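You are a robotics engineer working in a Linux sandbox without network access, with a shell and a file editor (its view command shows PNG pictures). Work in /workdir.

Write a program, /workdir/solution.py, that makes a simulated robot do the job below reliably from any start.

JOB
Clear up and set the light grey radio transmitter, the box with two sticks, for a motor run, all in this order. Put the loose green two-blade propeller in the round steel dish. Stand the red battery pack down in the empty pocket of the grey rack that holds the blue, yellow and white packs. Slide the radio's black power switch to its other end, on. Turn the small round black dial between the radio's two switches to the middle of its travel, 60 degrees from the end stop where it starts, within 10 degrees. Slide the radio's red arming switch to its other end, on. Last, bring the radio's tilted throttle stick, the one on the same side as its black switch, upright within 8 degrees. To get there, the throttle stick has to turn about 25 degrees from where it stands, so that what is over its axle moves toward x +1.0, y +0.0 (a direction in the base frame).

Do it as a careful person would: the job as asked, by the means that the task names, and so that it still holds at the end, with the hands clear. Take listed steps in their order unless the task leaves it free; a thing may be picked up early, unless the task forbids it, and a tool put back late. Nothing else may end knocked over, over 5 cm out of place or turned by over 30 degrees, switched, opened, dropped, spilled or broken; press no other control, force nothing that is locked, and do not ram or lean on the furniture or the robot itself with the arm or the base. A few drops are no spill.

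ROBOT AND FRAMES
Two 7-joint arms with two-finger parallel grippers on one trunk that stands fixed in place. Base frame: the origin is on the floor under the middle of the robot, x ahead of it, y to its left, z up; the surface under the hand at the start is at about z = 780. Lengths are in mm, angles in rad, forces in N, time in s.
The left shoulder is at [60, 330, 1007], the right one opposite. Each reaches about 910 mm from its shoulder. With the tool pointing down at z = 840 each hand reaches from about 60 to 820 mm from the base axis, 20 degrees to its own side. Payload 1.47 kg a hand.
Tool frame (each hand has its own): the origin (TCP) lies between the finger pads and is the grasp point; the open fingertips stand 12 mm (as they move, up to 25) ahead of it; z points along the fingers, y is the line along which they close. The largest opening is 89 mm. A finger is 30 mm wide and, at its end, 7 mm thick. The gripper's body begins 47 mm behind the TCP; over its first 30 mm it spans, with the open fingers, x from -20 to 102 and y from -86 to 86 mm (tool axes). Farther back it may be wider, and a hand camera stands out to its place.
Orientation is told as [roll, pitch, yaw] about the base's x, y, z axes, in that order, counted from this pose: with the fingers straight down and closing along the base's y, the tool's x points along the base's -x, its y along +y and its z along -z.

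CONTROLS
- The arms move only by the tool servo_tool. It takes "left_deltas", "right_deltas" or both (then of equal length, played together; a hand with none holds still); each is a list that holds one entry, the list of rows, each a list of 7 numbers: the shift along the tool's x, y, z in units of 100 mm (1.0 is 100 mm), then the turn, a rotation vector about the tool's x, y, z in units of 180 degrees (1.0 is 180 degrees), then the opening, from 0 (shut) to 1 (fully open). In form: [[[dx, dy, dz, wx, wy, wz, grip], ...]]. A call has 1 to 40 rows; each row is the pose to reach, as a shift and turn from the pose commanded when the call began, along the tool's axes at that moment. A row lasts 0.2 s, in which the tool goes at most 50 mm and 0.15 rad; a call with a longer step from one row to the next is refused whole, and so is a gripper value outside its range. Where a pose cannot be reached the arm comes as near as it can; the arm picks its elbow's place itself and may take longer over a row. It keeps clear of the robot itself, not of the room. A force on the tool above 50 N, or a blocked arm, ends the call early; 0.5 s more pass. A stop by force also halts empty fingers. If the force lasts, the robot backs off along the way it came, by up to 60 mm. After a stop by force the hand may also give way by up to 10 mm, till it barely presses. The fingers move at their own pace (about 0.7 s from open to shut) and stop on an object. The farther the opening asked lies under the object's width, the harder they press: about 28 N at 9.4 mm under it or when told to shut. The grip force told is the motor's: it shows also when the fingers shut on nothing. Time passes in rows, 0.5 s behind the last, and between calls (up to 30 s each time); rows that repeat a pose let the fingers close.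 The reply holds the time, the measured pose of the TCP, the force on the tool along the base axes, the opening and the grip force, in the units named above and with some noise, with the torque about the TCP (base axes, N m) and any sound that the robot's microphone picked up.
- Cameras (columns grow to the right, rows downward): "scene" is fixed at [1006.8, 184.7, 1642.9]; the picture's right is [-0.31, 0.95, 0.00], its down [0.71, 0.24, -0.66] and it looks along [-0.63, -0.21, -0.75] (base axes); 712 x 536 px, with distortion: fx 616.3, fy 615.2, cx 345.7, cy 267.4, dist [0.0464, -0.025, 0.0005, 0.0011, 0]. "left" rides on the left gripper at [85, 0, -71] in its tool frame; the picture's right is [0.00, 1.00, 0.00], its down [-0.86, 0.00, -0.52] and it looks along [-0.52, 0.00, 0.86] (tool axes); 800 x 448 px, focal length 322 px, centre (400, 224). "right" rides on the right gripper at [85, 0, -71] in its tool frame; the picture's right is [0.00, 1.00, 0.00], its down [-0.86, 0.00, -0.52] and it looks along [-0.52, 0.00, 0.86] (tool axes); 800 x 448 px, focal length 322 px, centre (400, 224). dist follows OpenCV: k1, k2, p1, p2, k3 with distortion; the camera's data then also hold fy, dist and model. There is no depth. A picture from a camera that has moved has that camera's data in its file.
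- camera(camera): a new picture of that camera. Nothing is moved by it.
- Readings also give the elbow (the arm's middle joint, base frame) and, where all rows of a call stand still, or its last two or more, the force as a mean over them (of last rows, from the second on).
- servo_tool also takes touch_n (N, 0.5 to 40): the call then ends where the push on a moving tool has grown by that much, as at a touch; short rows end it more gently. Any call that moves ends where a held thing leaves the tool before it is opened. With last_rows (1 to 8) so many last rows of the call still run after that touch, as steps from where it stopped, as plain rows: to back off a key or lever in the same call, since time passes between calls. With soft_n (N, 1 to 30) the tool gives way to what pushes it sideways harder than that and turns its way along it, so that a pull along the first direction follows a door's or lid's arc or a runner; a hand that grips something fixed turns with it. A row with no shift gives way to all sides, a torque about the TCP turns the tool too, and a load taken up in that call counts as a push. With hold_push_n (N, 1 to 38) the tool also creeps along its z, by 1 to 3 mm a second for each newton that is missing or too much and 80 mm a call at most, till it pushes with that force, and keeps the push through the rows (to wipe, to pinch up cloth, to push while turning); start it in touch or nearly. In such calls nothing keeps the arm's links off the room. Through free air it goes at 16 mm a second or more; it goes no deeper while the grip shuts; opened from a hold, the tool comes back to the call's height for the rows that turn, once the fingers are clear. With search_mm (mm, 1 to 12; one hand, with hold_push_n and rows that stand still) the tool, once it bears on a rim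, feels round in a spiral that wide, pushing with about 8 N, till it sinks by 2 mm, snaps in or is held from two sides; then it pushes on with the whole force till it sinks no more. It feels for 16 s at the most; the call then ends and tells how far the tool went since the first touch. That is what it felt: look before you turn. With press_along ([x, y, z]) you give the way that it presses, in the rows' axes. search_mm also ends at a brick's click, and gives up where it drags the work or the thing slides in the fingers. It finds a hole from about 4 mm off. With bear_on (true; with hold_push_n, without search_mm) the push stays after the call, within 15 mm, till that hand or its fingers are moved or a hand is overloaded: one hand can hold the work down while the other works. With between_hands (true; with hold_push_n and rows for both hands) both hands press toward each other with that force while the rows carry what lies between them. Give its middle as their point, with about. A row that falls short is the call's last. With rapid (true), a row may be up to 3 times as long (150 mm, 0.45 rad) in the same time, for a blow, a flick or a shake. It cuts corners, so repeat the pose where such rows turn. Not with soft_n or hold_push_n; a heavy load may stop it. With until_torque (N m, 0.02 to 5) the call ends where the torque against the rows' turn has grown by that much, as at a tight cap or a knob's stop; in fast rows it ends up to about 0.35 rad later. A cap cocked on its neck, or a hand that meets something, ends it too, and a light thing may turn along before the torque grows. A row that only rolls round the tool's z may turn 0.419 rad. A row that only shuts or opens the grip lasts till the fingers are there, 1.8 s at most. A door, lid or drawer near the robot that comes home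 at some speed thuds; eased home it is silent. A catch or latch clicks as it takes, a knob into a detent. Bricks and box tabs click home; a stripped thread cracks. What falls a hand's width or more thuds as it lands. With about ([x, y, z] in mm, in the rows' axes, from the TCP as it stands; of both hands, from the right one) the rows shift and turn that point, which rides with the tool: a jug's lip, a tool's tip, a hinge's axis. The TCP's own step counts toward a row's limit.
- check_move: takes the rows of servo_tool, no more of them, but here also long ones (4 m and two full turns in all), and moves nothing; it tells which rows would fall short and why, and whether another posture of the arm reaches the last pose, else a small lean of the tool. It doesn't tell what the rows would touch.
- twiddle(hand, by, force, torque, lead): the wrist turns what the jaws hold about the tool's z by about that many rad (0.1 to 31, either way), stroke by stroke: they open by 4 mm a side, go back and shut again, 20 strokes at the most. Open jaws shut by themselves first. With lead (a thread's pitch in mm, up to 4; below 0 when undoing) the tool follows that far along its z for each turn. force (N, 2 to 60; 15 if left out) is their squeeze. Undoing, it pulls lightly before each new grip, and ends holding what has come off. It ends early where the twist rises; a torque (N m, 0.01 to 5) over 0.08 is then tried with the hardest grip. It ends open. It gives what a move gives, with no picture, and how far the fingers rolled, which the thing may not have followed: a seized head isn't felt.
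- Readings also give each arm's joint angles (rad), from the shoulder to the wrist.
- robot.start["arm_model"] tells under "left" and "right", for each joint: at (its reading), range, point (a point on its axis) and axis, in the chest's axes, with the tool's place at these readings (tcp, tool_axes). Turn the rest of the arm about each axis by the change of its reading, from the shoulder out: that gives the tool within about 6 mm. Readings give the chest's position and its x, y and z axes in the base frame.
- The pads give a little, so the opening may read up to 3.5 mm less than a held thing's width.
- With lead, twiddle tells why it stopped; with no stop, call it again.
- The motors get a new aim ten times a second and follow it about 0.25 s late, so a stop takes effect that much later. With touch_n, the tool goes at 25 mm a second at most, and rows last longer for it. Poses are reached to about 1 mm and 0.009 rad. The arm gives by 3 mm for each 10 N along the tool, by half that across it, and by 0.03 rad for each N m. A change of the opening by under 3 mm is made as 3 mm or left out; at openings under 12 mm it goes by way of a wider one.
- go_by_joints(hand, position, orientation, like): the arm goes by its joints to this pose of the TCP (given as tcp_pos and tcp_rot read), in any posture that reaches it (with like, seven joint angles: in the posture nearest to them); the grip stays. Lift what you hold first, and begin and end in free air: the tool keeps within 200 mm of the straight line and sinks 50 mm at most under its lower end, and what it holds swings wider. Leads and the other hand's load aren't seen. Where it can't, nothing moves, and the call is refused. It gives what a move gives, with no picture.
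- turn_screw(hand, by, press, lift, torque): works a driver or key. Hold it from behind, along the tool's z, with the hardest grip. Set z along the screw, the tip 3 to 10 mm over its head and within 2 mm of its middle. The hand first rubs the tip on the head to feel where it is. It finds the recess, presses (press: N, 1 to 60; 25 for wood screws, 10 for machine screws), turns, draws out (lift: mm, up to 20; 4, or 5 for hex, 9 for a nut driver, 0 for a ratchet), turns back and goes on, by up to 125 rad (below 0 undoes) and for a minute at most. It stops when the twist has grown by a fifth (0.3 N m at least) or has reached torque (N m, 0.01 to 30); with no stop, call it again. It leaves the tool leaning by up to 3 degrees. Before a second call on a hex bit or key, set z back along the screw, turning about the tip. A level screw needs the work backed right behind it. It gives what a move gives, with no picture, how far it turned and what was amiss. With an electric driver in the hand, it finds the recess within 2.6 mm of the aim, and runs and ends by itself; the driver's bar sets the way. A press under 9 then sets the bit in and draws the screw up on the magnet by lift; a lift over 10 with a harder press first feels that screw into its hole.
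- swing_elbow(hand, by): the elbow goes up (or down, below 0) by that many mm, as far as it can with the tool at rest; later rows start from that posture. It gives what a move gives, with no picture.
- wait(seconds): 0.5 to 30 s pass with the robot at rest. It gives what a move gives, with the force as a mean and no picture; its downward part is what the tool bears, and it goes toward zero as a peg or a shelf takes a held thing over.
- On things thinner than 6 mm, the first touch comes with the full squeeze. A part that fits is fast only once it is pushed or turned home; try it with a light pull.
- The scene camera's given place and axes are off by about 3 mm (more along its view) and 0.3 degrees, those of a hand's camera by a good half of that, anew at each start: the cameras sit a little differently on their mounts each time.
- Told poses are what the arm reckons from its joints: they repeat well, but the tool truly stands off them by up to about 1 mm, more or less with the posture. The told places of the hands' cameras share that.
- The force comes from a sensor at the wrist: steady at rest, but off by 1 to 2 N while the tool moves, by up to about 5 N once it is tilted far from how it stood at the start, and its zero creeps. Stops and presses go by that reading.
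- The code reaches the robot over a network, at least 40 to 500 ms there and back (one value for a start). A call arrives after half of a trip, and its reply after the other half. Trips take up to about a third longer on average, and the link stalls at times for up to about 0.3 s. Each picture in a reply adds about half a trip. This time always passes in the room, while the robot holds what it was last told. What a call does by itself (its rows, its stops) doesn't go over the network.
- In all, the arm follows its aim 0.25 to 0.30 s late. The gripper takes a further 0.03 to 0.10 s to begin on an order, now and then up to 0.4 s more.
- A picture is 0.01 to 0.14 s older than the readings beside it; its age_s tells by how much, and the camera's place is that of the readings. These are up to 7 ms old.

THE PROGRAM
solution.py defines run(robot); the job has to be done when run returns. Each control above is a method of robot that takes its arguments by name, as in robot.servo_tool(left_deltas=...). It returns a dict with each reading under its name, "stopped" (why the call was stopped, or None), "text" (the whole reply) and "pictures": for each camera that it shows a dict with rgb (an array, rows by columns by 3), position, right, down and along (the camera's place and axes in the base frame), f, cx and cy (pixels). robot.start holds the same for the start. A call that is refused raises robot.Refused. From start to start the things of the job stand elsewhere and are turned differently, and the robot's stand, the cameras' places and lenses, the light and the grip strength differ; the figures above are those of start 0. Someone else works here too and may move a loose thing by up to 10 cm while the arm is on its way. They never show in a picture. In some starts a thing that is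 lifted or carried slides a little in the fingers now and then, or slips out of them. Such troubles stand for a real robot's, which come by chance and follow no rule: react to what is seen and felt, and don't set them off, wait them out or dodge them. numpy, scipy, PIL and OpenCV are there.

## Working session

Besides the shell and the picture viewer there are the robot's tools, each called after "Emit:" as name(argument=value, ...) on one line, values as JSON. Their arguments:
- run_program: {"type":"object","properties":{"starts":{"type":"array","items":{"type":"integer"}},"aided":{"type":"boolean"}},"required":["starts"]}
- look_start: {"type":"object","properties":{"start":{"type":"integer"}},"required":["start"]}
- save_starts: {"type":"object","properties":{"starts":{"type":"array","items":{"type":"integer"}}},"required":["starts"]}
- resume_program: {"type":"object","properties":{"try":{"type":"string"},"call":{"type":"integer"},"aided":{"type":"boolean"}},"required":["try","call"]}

Start 0 reads:
time_s: 0.0
left_tcp_pos: [341.4, 192.6, 1107.6]
left_tcp_rot: [0.002, 0.0, 0.002]
left_force: [0.0, 0.0, 0.0]
left_torque: [0.0, 0.0, 0.0]
left_grip_width: 88.7
left_grasp_force: 0.0
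left_joint angles: [0.934, -0.586, -0.328, 2.133, -0.18, 1.571, -2.482]
left_elbow: [2.1, 437.1, 1279.1]
right_tcp_pos: [373.6, -116.9, 1180.9]
right_tcp_rot: [0.0, 0.0, 0.0]
right_force: [0.0, 0.0, 0.0]
right_torque: [0.0, 0.0, 0.0]
right_grip_width: 88.7
right_grasp_force: 0.0
right_joint angles: [0.96, -0.276, -0.284, 1.693, -0.077, 1.712, -2.468]
right_elbow: [54.0, -364.2, 1303.1]
chest position: [-0.0, 0.2, 1006.9]
chest axes: [[1.0, 0.0, 0.0], [0.0, 1.0, 0.0], [0.0, 0.0, 1.0]]
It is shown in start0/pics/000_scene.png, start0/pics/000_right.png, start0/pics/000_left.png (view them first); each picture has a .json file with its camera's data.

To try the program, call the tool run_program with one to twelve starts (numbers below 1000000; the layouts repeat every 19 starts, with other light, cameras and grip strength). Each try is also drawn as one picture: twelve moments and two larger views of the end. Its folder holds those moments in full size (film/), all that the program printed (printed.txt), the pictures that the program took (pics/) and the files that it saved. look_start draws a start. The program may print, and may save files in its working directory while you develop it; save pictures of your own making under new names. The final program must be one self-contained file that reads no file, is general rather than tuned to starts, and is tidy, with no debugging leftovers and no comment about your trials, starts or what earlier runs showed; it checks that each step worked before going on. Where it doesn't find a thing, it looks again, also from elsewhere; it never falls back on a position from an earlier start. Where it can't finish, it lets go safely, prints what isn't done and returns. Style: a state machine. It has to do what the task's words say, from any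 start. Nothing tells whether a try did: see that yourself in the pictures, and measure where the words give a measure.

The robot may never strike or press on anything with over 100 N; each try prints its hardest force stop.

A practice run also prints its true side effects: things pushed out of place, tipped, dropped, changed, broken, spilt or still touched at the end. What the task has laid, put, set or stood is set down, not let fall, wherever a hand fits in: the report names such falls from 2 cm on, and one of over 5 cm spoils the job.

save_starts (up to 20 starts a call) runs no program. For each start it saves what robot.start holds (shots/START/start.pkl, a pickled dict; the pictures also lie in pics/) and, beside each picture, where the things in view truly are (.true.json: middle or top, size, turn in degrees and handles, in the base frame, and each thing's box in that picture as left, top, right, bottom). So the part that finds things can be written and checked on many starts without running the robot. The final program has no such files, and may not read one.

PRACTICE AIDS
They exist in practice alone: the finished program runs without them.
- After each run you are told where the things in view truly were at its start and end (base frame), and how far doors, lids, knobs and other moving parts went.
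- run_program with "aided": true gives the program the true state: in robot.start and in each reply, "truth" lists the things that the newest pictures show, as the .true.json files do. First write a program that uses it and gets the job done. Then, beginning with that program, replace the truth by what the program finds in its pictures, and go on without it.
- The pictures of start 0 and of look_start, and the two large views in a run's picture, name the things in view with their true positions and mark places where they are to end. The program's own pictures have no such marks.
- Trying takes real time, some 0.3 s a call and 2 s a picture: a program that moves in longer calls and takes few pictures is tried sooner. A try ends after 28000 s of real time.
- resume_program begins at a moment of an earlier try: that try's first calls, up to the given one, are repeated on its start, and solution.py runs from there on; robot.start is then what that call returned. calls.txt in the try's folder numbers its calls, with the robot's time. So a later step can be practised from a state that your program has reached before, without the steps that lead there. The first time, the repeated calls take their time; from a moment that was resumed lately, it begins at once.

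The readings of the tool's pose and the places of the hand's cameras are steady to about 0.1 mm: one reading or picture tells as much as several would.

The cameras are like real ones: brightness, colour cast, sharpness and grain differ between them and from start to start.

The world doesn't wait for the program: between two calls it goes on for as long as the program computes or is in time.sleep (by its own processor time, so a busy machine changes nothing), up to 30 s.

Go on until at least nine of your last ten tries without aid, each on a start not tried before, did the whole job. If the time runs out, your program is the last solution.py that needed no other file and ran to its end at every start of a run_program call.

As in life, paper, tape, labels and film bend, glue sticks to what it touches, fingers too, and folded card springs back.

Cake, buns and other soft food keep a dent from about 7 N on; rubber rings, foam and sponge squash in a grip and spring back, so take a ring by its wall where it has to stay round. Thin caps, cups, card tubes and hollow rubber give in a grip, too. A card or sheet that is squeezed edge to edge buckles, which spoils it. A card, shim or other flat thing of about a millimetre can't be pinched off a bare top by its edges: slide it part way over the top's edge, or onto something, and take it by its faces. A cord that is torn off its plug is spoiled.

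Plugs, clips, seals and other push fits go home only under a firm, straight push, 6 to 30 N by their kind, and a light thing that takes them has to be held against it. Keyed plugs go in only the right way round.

```bash
cd /workdir; ls -laR . | head -50; cat start0/pics/*.json; nproc; python3 -c "import numpy, scipy, cv2, PIL; print(numpy.__version__, scipy.__version__, cv2.__version__, PIL.__version__)"; python3 --version
```

```text
.:
total 16
drwxr-xr-x  4 agent agent 4096 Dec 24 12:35 .
drwxr-xr-x 22 root  root  4096 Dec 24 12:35 ..
drwxr-xr-x  2 agent agent 4096 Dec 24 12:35 pics
drwxr-xr-x  3 agent agent 4096 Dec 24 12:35 start0

./pics:
total 8
drwxr-xr-x 2 agent agent 4096 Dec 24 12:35 .
drwxr-xr-x 4 agent agent 4096 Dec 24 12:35 ..

./start0:
total 12
drwxr-xr-x 3 agent agent 4096 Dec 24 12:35 .
drwxr-xr-x 4 agent agent 4096 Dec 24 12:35 ..
drwxr-xr-x 2 agent agent 4096 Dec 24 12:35 pics

./start0/pics:
total 1576
drwxr-xr-x 2 agent agent   4096 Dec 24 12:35 .
drwxr-xr-x 3 agent agent   4096 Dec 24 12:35 ..
-rw-r--r-- 1 agent agent    193 Jan  1  1970 000_left.json
-rw-r--r-- 1 agent agent 523808 Jan  1  1970 000_left.png
-rw-r--r-- 1 agent agent    195 Jan  1  1970 000_right.json
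-rw-r--r-- 1 agent agent 560598 Jan  1  1970 000_right.png
-rw-r--r-- 1 agent agent    273 Jan  1  1970 000_scene.json
-rw-r--r-- 1 agent agent 507193 Jan  1  1970 000_scene.png
{"position": [256.6, 192.7, 1177.8], "right": [-0.0025, 1.0, 0.0013], "down": [0.8561, 0.0014, 0.5169], "along": [0.5169, 0.0023, -0.8561], "f": 321.9, "cx": 400.0, "cy": 224.0, "age_s": 0.137}{"position": [288.7, -116.7, 1251.8], "right": [-0.0007, 1.0, -0.0005], "down": [0.8556, 0.001, 0.5176], "along": [0.5176, -0.0001, -0.8556], "f": 321.9, "cx": 400.0, "cy": 224.0, "age_s": 0.109}{"position": [1006.8, 184.7, 1642.9], "right": [-0.3132, 0.9497, 0.0], "down": [0.7128, 0.2351, -0.6608], "along": [-0.6275, -0.207, -0.7506], "f": 616.3, "cx": 345.7, "cy": 267.4, "fy": 615.2, "dist": [0.0464, -0.025, 0.0005, 0.0011, 0], "model": "radial", "age_s": 0.128}2
2.3.5 1.16.1 4.12.0 12.3.0
Python 3.13.15
```

View /workdir/start0/pics/000_scene.png

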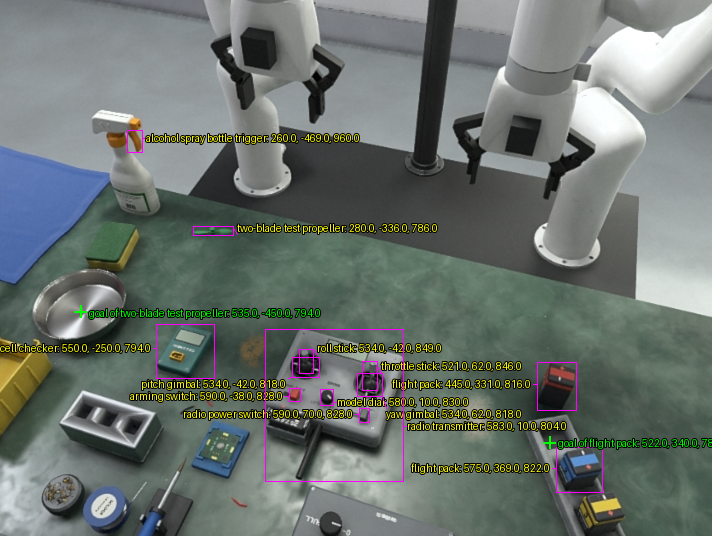

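View /workdir/start0/pics/000_right.png

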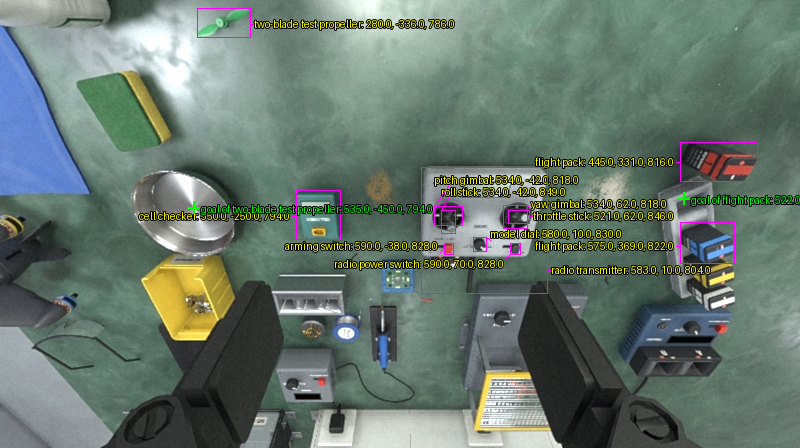

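View /workdir/start0/pics/000_left.png

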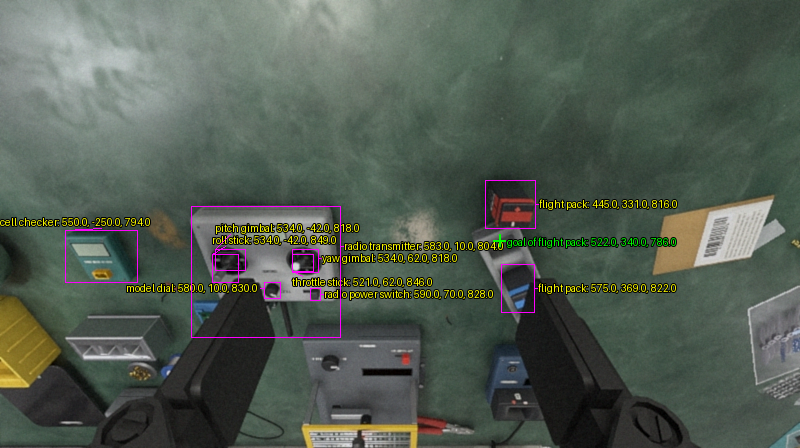

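Emit:
save_starts(starts=[0,1,2,3,4,5,6,7,8,9,10,11,12,13,14,15,16,17,18])

```text
shots/0: start.pkl, pics/000_scene.true.json, pics/000_right.true.json, pics/000_left.true.json
shots/1: start.pkl, pics/000_scene.true.json, pics/000_right.true.json, pics/000_left.true.json
shots/2: start.pkl, pics/000_scene.true.json, pics/000_right.true.json, pics/000_left.true.json
shots/3: start.pkl, pics/000_scene.true.json, pics/000_right.true.json, pics/000_left.true.json
shots/4: start.pkl, pics/000_scene.true.json, pics/000_right.true.json, pics/000_left.true.json
shots/5: start.pkl, pics/000_scene.true.json, pics/000_right.true.json, pics/000_left.true.json
shots/6: start.pkl, pics/000_scene.true.json, pics/000_right.true.json, pics/000_left.true.json
shots/7: start.pkl, pics/000_scene.true.json, pics/000_right.true.json, pics/000_left.true.json
shots/8: start.pkl, pics/000_scene.true.json, pics/000_right.true.json, pics/000_left.true.json
shots/9: start.pkl, pics/000_scene.true.json, pics/000_right.true.json, pics/000_left.true.json
shots/10: start.pkl, pics/000_scene.true.json, pics/000_right.true.json, pics/000_left.true.json
shots/11: start.pkl, pics/000_scene.true.json, pics/000_right.true.json, pics/000_left.true.json
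shots/12: start.pkl, pics/000_scene.true.json, pics/000_right.true.json, pics/000_left.true.json
shots/13: start.pkl, pics/000_scene.true.json, pics/000_right.true.json, pics/000_left.true.json
shots/14: start.pkl, pics/000_scene.true.json, pics/000_right.true.json, pics/000_left.true.json
shots/15: start.pkl, pics/000_scene.true.json, pics/000_right.true.json, pics/000_left.true.json
shots/16: start.pkl, pics/000_scene.true.json, pics/000_right.true.json, pics/000_left.true.json
shots/17: start.pkl, pics/000_scene.true.json, pics/000_right.true.json, pics/000_left.true.json
shots/18: start.pkl, pics/000_scene.true.json, pics/000_right.true.json, pics/000_left.true.json
```

```bash
cd /workdir; ls -R shots/0; for c in scene right left; do python3 -c "
import json
d=json.load(open('shots/0/pics/000_$c.true.json'))
print(type(d))
for x in (d if isinstance(d,list) else d.items()): print(x)
"; done
python3 -c "
import pickle
d=pickle.load(open('shots/0/start.pkl','rb'))
for k,v in d.items():
    if k=='pictures':
        for c,p in v.items(): print(c,{a:(b if a!='rgb' else b.shape) for a,b in p.items()})
    else: print(k,repr(v))
"
```

```text
shots/0:
pics
start.pkl

shots/0/pics:
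000_left.json
000_left.png
000_left.true.json
000_right.json
000_right.png
000_right.true.json
000_scene.json
000_scene.png
000_scene.true.json
<class 'dict'>
('time_s', 0.0)
('things', [{'name': 'two-blade test propeller', 'centre': [280.0, -336.0, 786.0], 'size': [76.0, 11.0, 12.0], 'yaw': -67.0, 'tilt': 0, 'foot_top_z': [780.0, 792.0], 'box': [193, 226, 233, 235]}, {'name': 'dish', 'top': [535.0, -450.0, 794.0], 'size': [94.0, 94.0], 'yaw': -90.0}, {'name': 'flight pack', 'centre': [445.0, 331.0, 816.0], 'size': [33.0, 38.0, 72.0], 'yaw': 179.0, 'tilt': 0, 'foot_top_z': [780.0, 852.0], 'box': [537, 362, 576, 410]}, {'name': 'first rack pocket', 'top': [522.0, 340.0, 786.0], 'size': [37.0, 42.0], 'yaw': 29.0}, {'name': 'radio power switch', 'centre': [590.0, 70.0, 828.0], 'handles': [[590.0, 70.0, 829.0]], 'moves': 'slides', 'axis': [0.0, -1.0, 0.0], 'now': 0.0, 'shut_open': [0.0, 12.0], 'box': [359, 408, 369, 422]}, {'name': 'model dial', 'centre': [580.0, 10.0, 830.0], 'handles': [[580.0, 10.0, 832.0]], 'moves': 'turns', 'axis': [0.0, 0.0, -1.0], 'pivot': [580.0, 10.0, 822.0], 'now': -60.0, 'shut_open': [-60.0, 60.0], 'box': [320, 389, 333, 405]}, {'name': 'arming switch', 'centre': [590.0, -38.0, 828.0], 'handles': [[590.0, -38.0, 829.0]], 'moves': 'slides', 'axis': [0.0, -1.0, 0.0], 'now': 0.0, 'shut_open': [0.0, 12.0], 'box': [289, 388, 300, 401]}, {'name': 'throttle stick', 'centre': [521.0, 62.0, 846.0], 'handles': [[520.0, 62.0, 849.0]], 'moves': 'turns', 'axis': [0.0, 1.0, 0.0], 'pivot': [534.0, 62.0, 818.0], 'now': -25.0, 'shut_open': [-25.0, 25.0], 'box': [362, 361, 377, 390]}, {'name': 'yaw gimbal', 'centre': [534.0, 62.0, 818.0], 'moves': 'turns', 'axis': [1.0, 0.0, 0.0], 'pivot': [534.0, 62.0, 818.0], 'now': 0.0, 'shut_open': [-25.0, 25.0], 'box': [357, 373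, 382, 396]}, {'name': 'roll stick', 'centre': [534.0, -42.0, 849.0], 'handles': [[534.0, -42.0, 852.0]], 'moves': 'turns', 'axis': [1.0, 0.0, 0.0], 'pivot': [534.0, -42.0, 818.0], 'now': 0.0, 'shut_open': [-25.0, 25.0], 'box': [299, 349, 313, 373]}, {'name': 'pitch gimbal', 'centre': [534.0, -42.0, 818.0], 'moves': 'turns', 'axis': [0.0, 1.0, 0.0], 'pivot': [534.0, -42.0, 818.0], 'now': -0.0, 'shut_open': [-25.0, 25.0], 'box': [292, 357, 319, 377]}, {'name': 'flight pack', 'centre': [575.0, 369.0, 822.0], 'size': [33.0, 38.0, 72.0], 'yaw': 29.0, 'tilt': 0, 'foot_top_z': [786.0, 858.0], 'box': [556, 447, 602, 492]}, {'name': 'radio transmitter', 'centre': [583.0, 10.0, 804.0], 'size': [178.0, 234.0, 48.0], 'yaw': -90.0, 'tilt': 0, 'foot_top_z': [780.0, 828.0], 'box': [265, 329, 403, 481]}, {'name': 'alcohol spray bottle trigger', 'centre': [260.0, -469.0, 960.0], 'handles': [[260.0, -463.0, 955.0]], 'moves': 'turns', 'axis': [-1.0, 0.0, 0.0], 'pivot': [260.0, -474.0, 983.0], 'now': -0.0, 'shut_open': [0.0, 20.0], 'box': [127, 130, 142, 152]}, {'name': 'cell checker', 'centre': [550.0, -250.0, 794.0], 'size': [60.0, 85.0, 28.0], 'yaw': -90.0, 'tilt': 0, 'foot_top_z': [780.0, 808.0], 'box': [156, 324, 214, 378]}])
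<class 'dict'>
('time_s', 0.0)
('things', [{'name': 'two-blade test propeller', 'centre': [280.0, -336.0, 786.0], 'size': [76.0, 11.0, 12.0], 'yaw': -67.0, 'tilt': 0, 'foot_top_z': [780.0, 792.0], 'box': [197, 8, 250, 37]}, {'name': 'dish', 'top': [535.0, -450.0, 794.0], 'size': [94.0, 94.0], 'yaw': -90.0}, {'name': 'flight pack', 'centre': [445.0, 331.0, 816.0], 'size': [33.0, 38.0, 72.0], 'yaw': 179.0, 'tilt': 0, 'foot_top_z': [780.0, 852.0], 'box': [680, 142, 757, 181]}, {'name': 'first rack pocket', 'top': [522.0, 340.0, 786.0], 'size': [37.0, 42.0], 'yaw': 29.0}, {'name': 'radio power switch', 'centre': [590.0, 70.0, 828.0], 'handles': [[590.0, 70.0, 829.0]], 'moves': 'slides', 'axis': [0.0, -1.0, 0.0], 'now': 0.0, 'shut_open': [0.0, 12.0], 'box': [510, 243, 520, 254]}, {'name': 'model dial', 'centre': [580.0, 10.0, 830.0], 'handles': [[580.0, 10.0, 832.0]], 'moves': 'turns', 'axis': [0.0, 0.0, -1.0], 'pivot': [580.0, 10.0, 822.0], 'now': -60.0, 'shut_open': [-60.0, 60.0], 'box': [473, 237, 486, 251]}, {'name': 'arming switch', 'centre': [590.0, -38.0, 828.0], 'handles': [[590.0, -38.0, 829.0]], 'moves': 'slides', 'axis': [0.0, -1.0, 0.0], 'now': 0.0, 'shut_open': [0.0, 12.0], 'box': [444, 243, 453, 254]}, {'name': 'throttle stick', 'centre': [521.0, 62.0, 846.0], 'handles': [[520.0, 62.0, 849.0]], 'moves': 'turns', 'axis': [0.0, 1.0, 0.0], 'pivot': [534.0, 62.0, 818.0], 'now': -25.0, 'shut_open': [-25.0, 25.0], 'box': [508, 210, 529, 223]}, {'name': 'yaw gimbal', 'centre': [534.0, 62.0, 818.0], 'moves': 'turns', 'axis': [1.0, 0.0, 0.0], 'pivot': [534.0, 62.0, 818.0], 'now': 0.0, 'shut_open': [-25.0, 25.0], 'box': [503, 205, 527, 228]}, {'name': 'roll stick', 'centre': [534.0, -42.0, 849.0], 'handles': [[534.0, -42.0, 852.0]], 'moves': 'turns', 'axis': [1.0, 0.0, 0.0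], 'pivot': [534.0, -42.0, 818.0], 'now': 0.0, 'shut_open': [-25.0, 25.0], 'box': [441, 210, 455, 233]}, {'name': 'pitch gimbal', 'centre': [534.0, -42.0, 818.0], 'moves': 'turns', 'axis': [0.0, 1.0, 0.0], 'pivot': [534.0, -42.0, 818.0], 'now': -0.0, 'shut_open': [-25.0, 25.0], 'box': [434, 206, 462, 225]}, {'name': 'flight pack', 'centre': [575.0, 369.0, 822.0], 'size': [33.0, 38.0, 72.0], 'yaw': 29.0, 'tilt': 0, 'foot_top_z': [786.0, 858.0], 'box': [680, 222, 734, 263]}, {'name': 'radio transmitter', 'centre': [583.0, 10.0, 804.0], 'size': [178.0, 234.0, 48.0], 'yaw': -90.0, 'tilt': 0, 'foot_top_z': [780.0, 828.0], 'box': [421, 167, 547, 293]}, {'name': 'alcohol spray bottle trigger', 'centre': [260.0, -469.0, 960.0], 'handles': [[260.0, -463.0, 955.0]], 'moves': 'turns', 'axis': [-1.0, 0.0, 0.0], 'pivot': [260.0, -474.0, 983.0], 'now': -0.0, 'shut_open': [0.0, 20.0]}, {'name': 'cell checker', 'centre': [550.0, -250.0, 794.0], 'size': [60.0, 85.0, 28.0], 'yaw': -90.0, 'tilt': 0, 'foot_top_z': [780.0, 808.0], 'box': [296, 190, 340, 239]}])
<class 'dict'>
('time_s', 0.0)
('things', [{'name': 'two-blade test propeller', 'centre': [280.0, -336.0, 786.0], 'size': [76.0, 11.0, 12.0], 'yaw': -67.0, 'tilt': 0, 'foot_top_z': [780.0, 792.0]}, {'name': 'dish', 'top': [535.0, -450.0, 794.0], 'size': [94.0, 94.0], 'yaw': -90.0}, {'name': 'flight pack', 'centre': [445.0, 331.0, 816.0], 'size': [33.0, 38.0, 72.0], 'yaw': 179.0, 'tilt': 0, 'foot_top_z': [780.0, 852.0], 'box': [485, 180, 535, 228]}, {'name': 'first rack pocket', 'top': [522.0, 340.0, 786.0], 'size': [37.0, 42.0], 'yaw': 29.0}, {'name': 'radio power switch', 'centre': [590.0, 70.0, 828.0], 'handles': [[590.0, 70.0, 829.0]], 'moves': 'slides', 'axis': [0.0, -1.0, 0.0], 'now': 0.0, 'shut_open': [0.0, 12.0], 'box': [310, 288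, 320, 300]}, {'name': 'model dial', 'centre': [580.0, 10.0, 830.0], 'handles': [[580.0, 10.0, 832.0]], 'moves': 'turns', 'axis': [0.0, 0.0, -1.0], 'pivot': [580.0, 10.0, 822.0], 'now': -60.0, 'shut_open': [-60.0, 60.0], 'box': [264, 282, 280, 298]}, {'name': 'arming switch', 'centre': [590.0, -38.0, 828.0], 'handles': [[590.0, -38.0, 829.0]], 'moves': 'slides', 'axis': [0.0, -1.0, 0.0], 'now': 0.0, 'shut_open': [0.0, 12.0]}, {'name': 'throttle stick', 'centre': [521.0, 62.0, 846.0], 'handles': [[520.0, 62.0, 849.0]], 'moves': 'turns', 'axis': [0.0, 1.0, 0.0], 'pivot': [534.0, 62.0, 818.0], 'now': -25.0, 'shut_open': [-25.0, 25.0], 'box': [292, 254, 313, 271]}, {'name': 'yaw gimbal', 'centre': [534.0, 62.0, 818.0], 'moves': 'turns', 'axis': [1.0, 0.0, 0.0], 'pivot': [534.0, 62.0, 818.0], 'now': 0.0, 'shut_open': [-25.0, 25.0], 'box': [292, 249, 318, 272]}, {'name': 'roll stick', 'centre': [534.0, -42.0, 849.0], 'handles': [[534.0, -42.0, 852.0]], 'moves': 'turns', 'axis': [1.0, 0.0, 0.0], 'pivot': [534.0, -42.0, 818.0], 'now': 0.0, 'shut_open': [-25.0, 25.0], 'box': [212, 254, 238, 282]}, {'name': 'pitch gimbal', 'centre': [534.0, -42.0, 818.0], 'moves': 'turns', 'axis': [0.0, 1.0, 0.0], 'pivot': [534.0, -42.0, 818.0], 'now': -0.0, 'shut_open': [-25.0, 25.0], 'box': [215, 249, 245, 270]}, {'name': 'flight pack', 'centre': [575.0, 369.0, 822.0], 'size': [33.0, 38.0, 72.0], 'yaw': 29.0, 'tilt': 0, 'foot_top_z': [786.0, 858.0], 'box': [501, 264, 534, 312]}, {'name': 'radio transmitter', 'centre': [583.0, 10.0, 804.0], 'size': [178.0, 234.0, 48.0], 'yaw': -90.0, 'tilt': 0, 'foot_top_z': [780.0, 828.0], 'box': [191, 206, 340, 337]}, {'name': 'alcohol spray bottle trigger', 'centre': [260.0, -469.0, 960.0], 'handles': [[260.0, -463.0, 955.0]], 'moves': 'turns', 'axis': [-1.0,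 0.0, 0.0], 'pivot': [260.0, -474.0, 983.0], 'now': -0.0, 'shut_open': [0.0, 20.0]}, {'name': 'cell checker', 'centre': [550.0, -250.0, 794.0], 'size': [60.0, 85.0, 28.0], 'yaw': -90.0, 'tilt': 0, 'foot_top_z': [780.0, 808.0], 'box': [65, 230, 137, 282]}])
stopped None
text 'time_s: 0.0\nleft_tcp_pos: [341.4, 192.6, 1107.6]\nleft_tcp_rot: [0.002, 0.0, 0.002]\nleft_force: [0.0, 0.0, 0.0]\nleft_torque: [0.0, 0.0, 0.0]\nleft_grip_width: 88.7\nleft_grasp_force: 0.0\nleft_joint angles: [0.934, -0.586, -0.328, 2.133, -0.18, 1.571, -2.482]\nleft_elbow: [2.1, 437.1, 1279.1]\nright_tcp_pos: [373.6, -116.9, 1180.9]\nright_tcp_rot: [0.0, 0.0, 0.0]\nright_force: [0.0, 0.0, 0.0]\nright_torque: [0.0, 0.0, 0.0]\nright_grip_width: 88.7\nright_grasp_force: 0.0\nright_joint angles: [0.96, -0.276, -0.284, 1.693, -0.077, 1.712, -2.468]\nright_elbow: [54.0, -364.2, 1303.1]\nchest position: [-0.0, 0.2, 1006.9]\nchest axes: [[1.0, 0.0, 0.0], [0.0, 1.0, 0.0], [0.0, 0.0, 1.0]]'
time_s 0.0
left_tcp_pos [341.4, 192.6, 1107.6]
left_tcp_rot [0.002, 0.0, 0.002]
left_force [0.0, 0.0, 0.0]
left_torque [0.0, 0.0, 0.0]
left_grip_width 88.7
left_grasp_force 0.0
left_joint angles [0.934, -0.586, -0.328, 2.133, -0.18, 1.571, -2.482]
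left_elbow [2.1, 437.1, 1279.1]
right_tcp_pos [373.6, -116.9, 1180.9]
right_tcp_rot [0.0, 0.0, 0.0]
right_force [0.0, 0.0, 0.0]
right_torque [0.0, 0.0, 0.0]
right_grip_width 88.7
right_grasp_force 0.0
right_joint angles [0.96, -0.276, -0.284, 1.693, -0.077, 1.712, -2.468]
right_elbow [54.0, -364.2, 1303.1]
chest position [-0.0, 0.2, 1006.9]
chest axes [[1.0, 0.0, 0.0], [0.0, 1.0, 0.0], [0.0, 0.0, 1.0]]
scene {'position': array([1006.8,  184.7, 1642.9]), 'right': array([-0.3132,  0.9497,  0.    ]), 'down': array([ 0.7128,  0.2351, -0.6608]), 'along': array([-0.6275, -0.207 , -0.7506]), 'f': 616.3, 'cx': 345.7, 'cy': 267.4, 'fy': 615.2, 'dist': array([ 0.0464, -0.025 ,  0.0005,  0.0011,  0.    ]), 'model': 'radial', 'age_s': 0.128, 'rgb': (536, 712, 3)}
right {'position': array([ 288.7, -116.7, 1251.8]), 'right': array([-7.e-04,  1.e+00, -5.e-04]), 'down': array([0.8556, 0.001 , 0.5176]), 'along': array([ 5.176e-01, -1.000e-04, -8.556e-01]), 'f': 321.9, 'cx': 400.0, 'cy': 224.0, 'age_s': 0.109, 'rgb': (448, 800, 3)}
left {'position': array([ 256.6,  192.7, 1177.8]), 'right': array([-0.0025,  1.    ,  0.0013]), 'down': array([0.8561, 0.0014, 0.5169]), 'along': array([ 0.5169,  0.0023, -0.8561]), 'f': 321.9, 'cx': 400.0, 'cy': 224.0, 'age_s': 0.137, 'rgb': (448, 800, 3)}
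arm_model {'left': {'at': [0.93375, -0.58573, -0.3283, 2.13279, -0.18029, 1.57149, -2.48186], 'range': [[-3.05433, 3.05433], [-2.02458, 2.05949], [-3.05433, 3.05433], [-0.05236, 3.15905], [-3.05433, 3.05433], [-1.65806, 3.10669], [-3.05433, 3.05433]], 'point': [[60.0, 330.0, 0.0], [60.0, 330.0, 0.0], [-36.3, 460.2, 244.2], [1.9, 437.0, 271.6], [281.5, 238.6, 347.5], [281.5, 238.6, 347.5], [341.6, 192.3, 250.4]], 'axis': [[0.0, 0.0, -1.0], [0.8039, 0.5948, 0.0], [0.3288, -0.4444, -0.8333], [0.6012, 0.779, -0.1782], [-0.7915, 0.6111, 0.0011], [0.6111, 0.7915, 0.0011], [0.0008, -0.002, 1.0]], 'slides': [False, False, False, False, False, False, False], 'tcp': [341.5, 192.6, 100.6], 'tool_axes': [[-1.0, -0.0022, 0.0008], [-0.0022, 1.0, 0.002], [-0.0008, 0.002, -1.0]]}, 'right': {'at': [0.95923, -0.27629, -0.28484, 1.69367, -0.07767, 1.71304, -2.46824], 'range': [[-3.05433, 3.05433], [-2.02458, 2.05949], [-3.05433, 3.05433], [-0.05236, 3.15905], [-3.05433, 3.05433], [-1.65806, 3.10669], [-3.05433, 3.05433]], 'point': [[60.0, -330.0, 0.0], [60.0, -330.0, 0.0], [14.1, -395.4, 281.9], [54.0, -364.2, 295.6], [314.2, -164.3, 420.7], [314.2, -164.3, 420.7], [373.6, -116.9, 323.8]], 'axis': [[0.0, 0.0, 1.0], [-0.8187, 0.5742, 0.0], [-0.1567, -0.2234, 0.9621], [-0.6305, 0.7724, 0.0767], [0.7737, 0.6175, 0.142], [-0.6238, 0.7816, -0.0001], [0.0002, 0.0001, -1.0]], 'slides': [False, False, False, False, False, False, False], 'tcp': [373.6, -116.9, 174.0], 'tool_axes': [[-1.0, -0.0002, -0.0002], [-0.0002, 1.0, 0.0001], [0.0002, 0.0001, -1.0]]}}
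```

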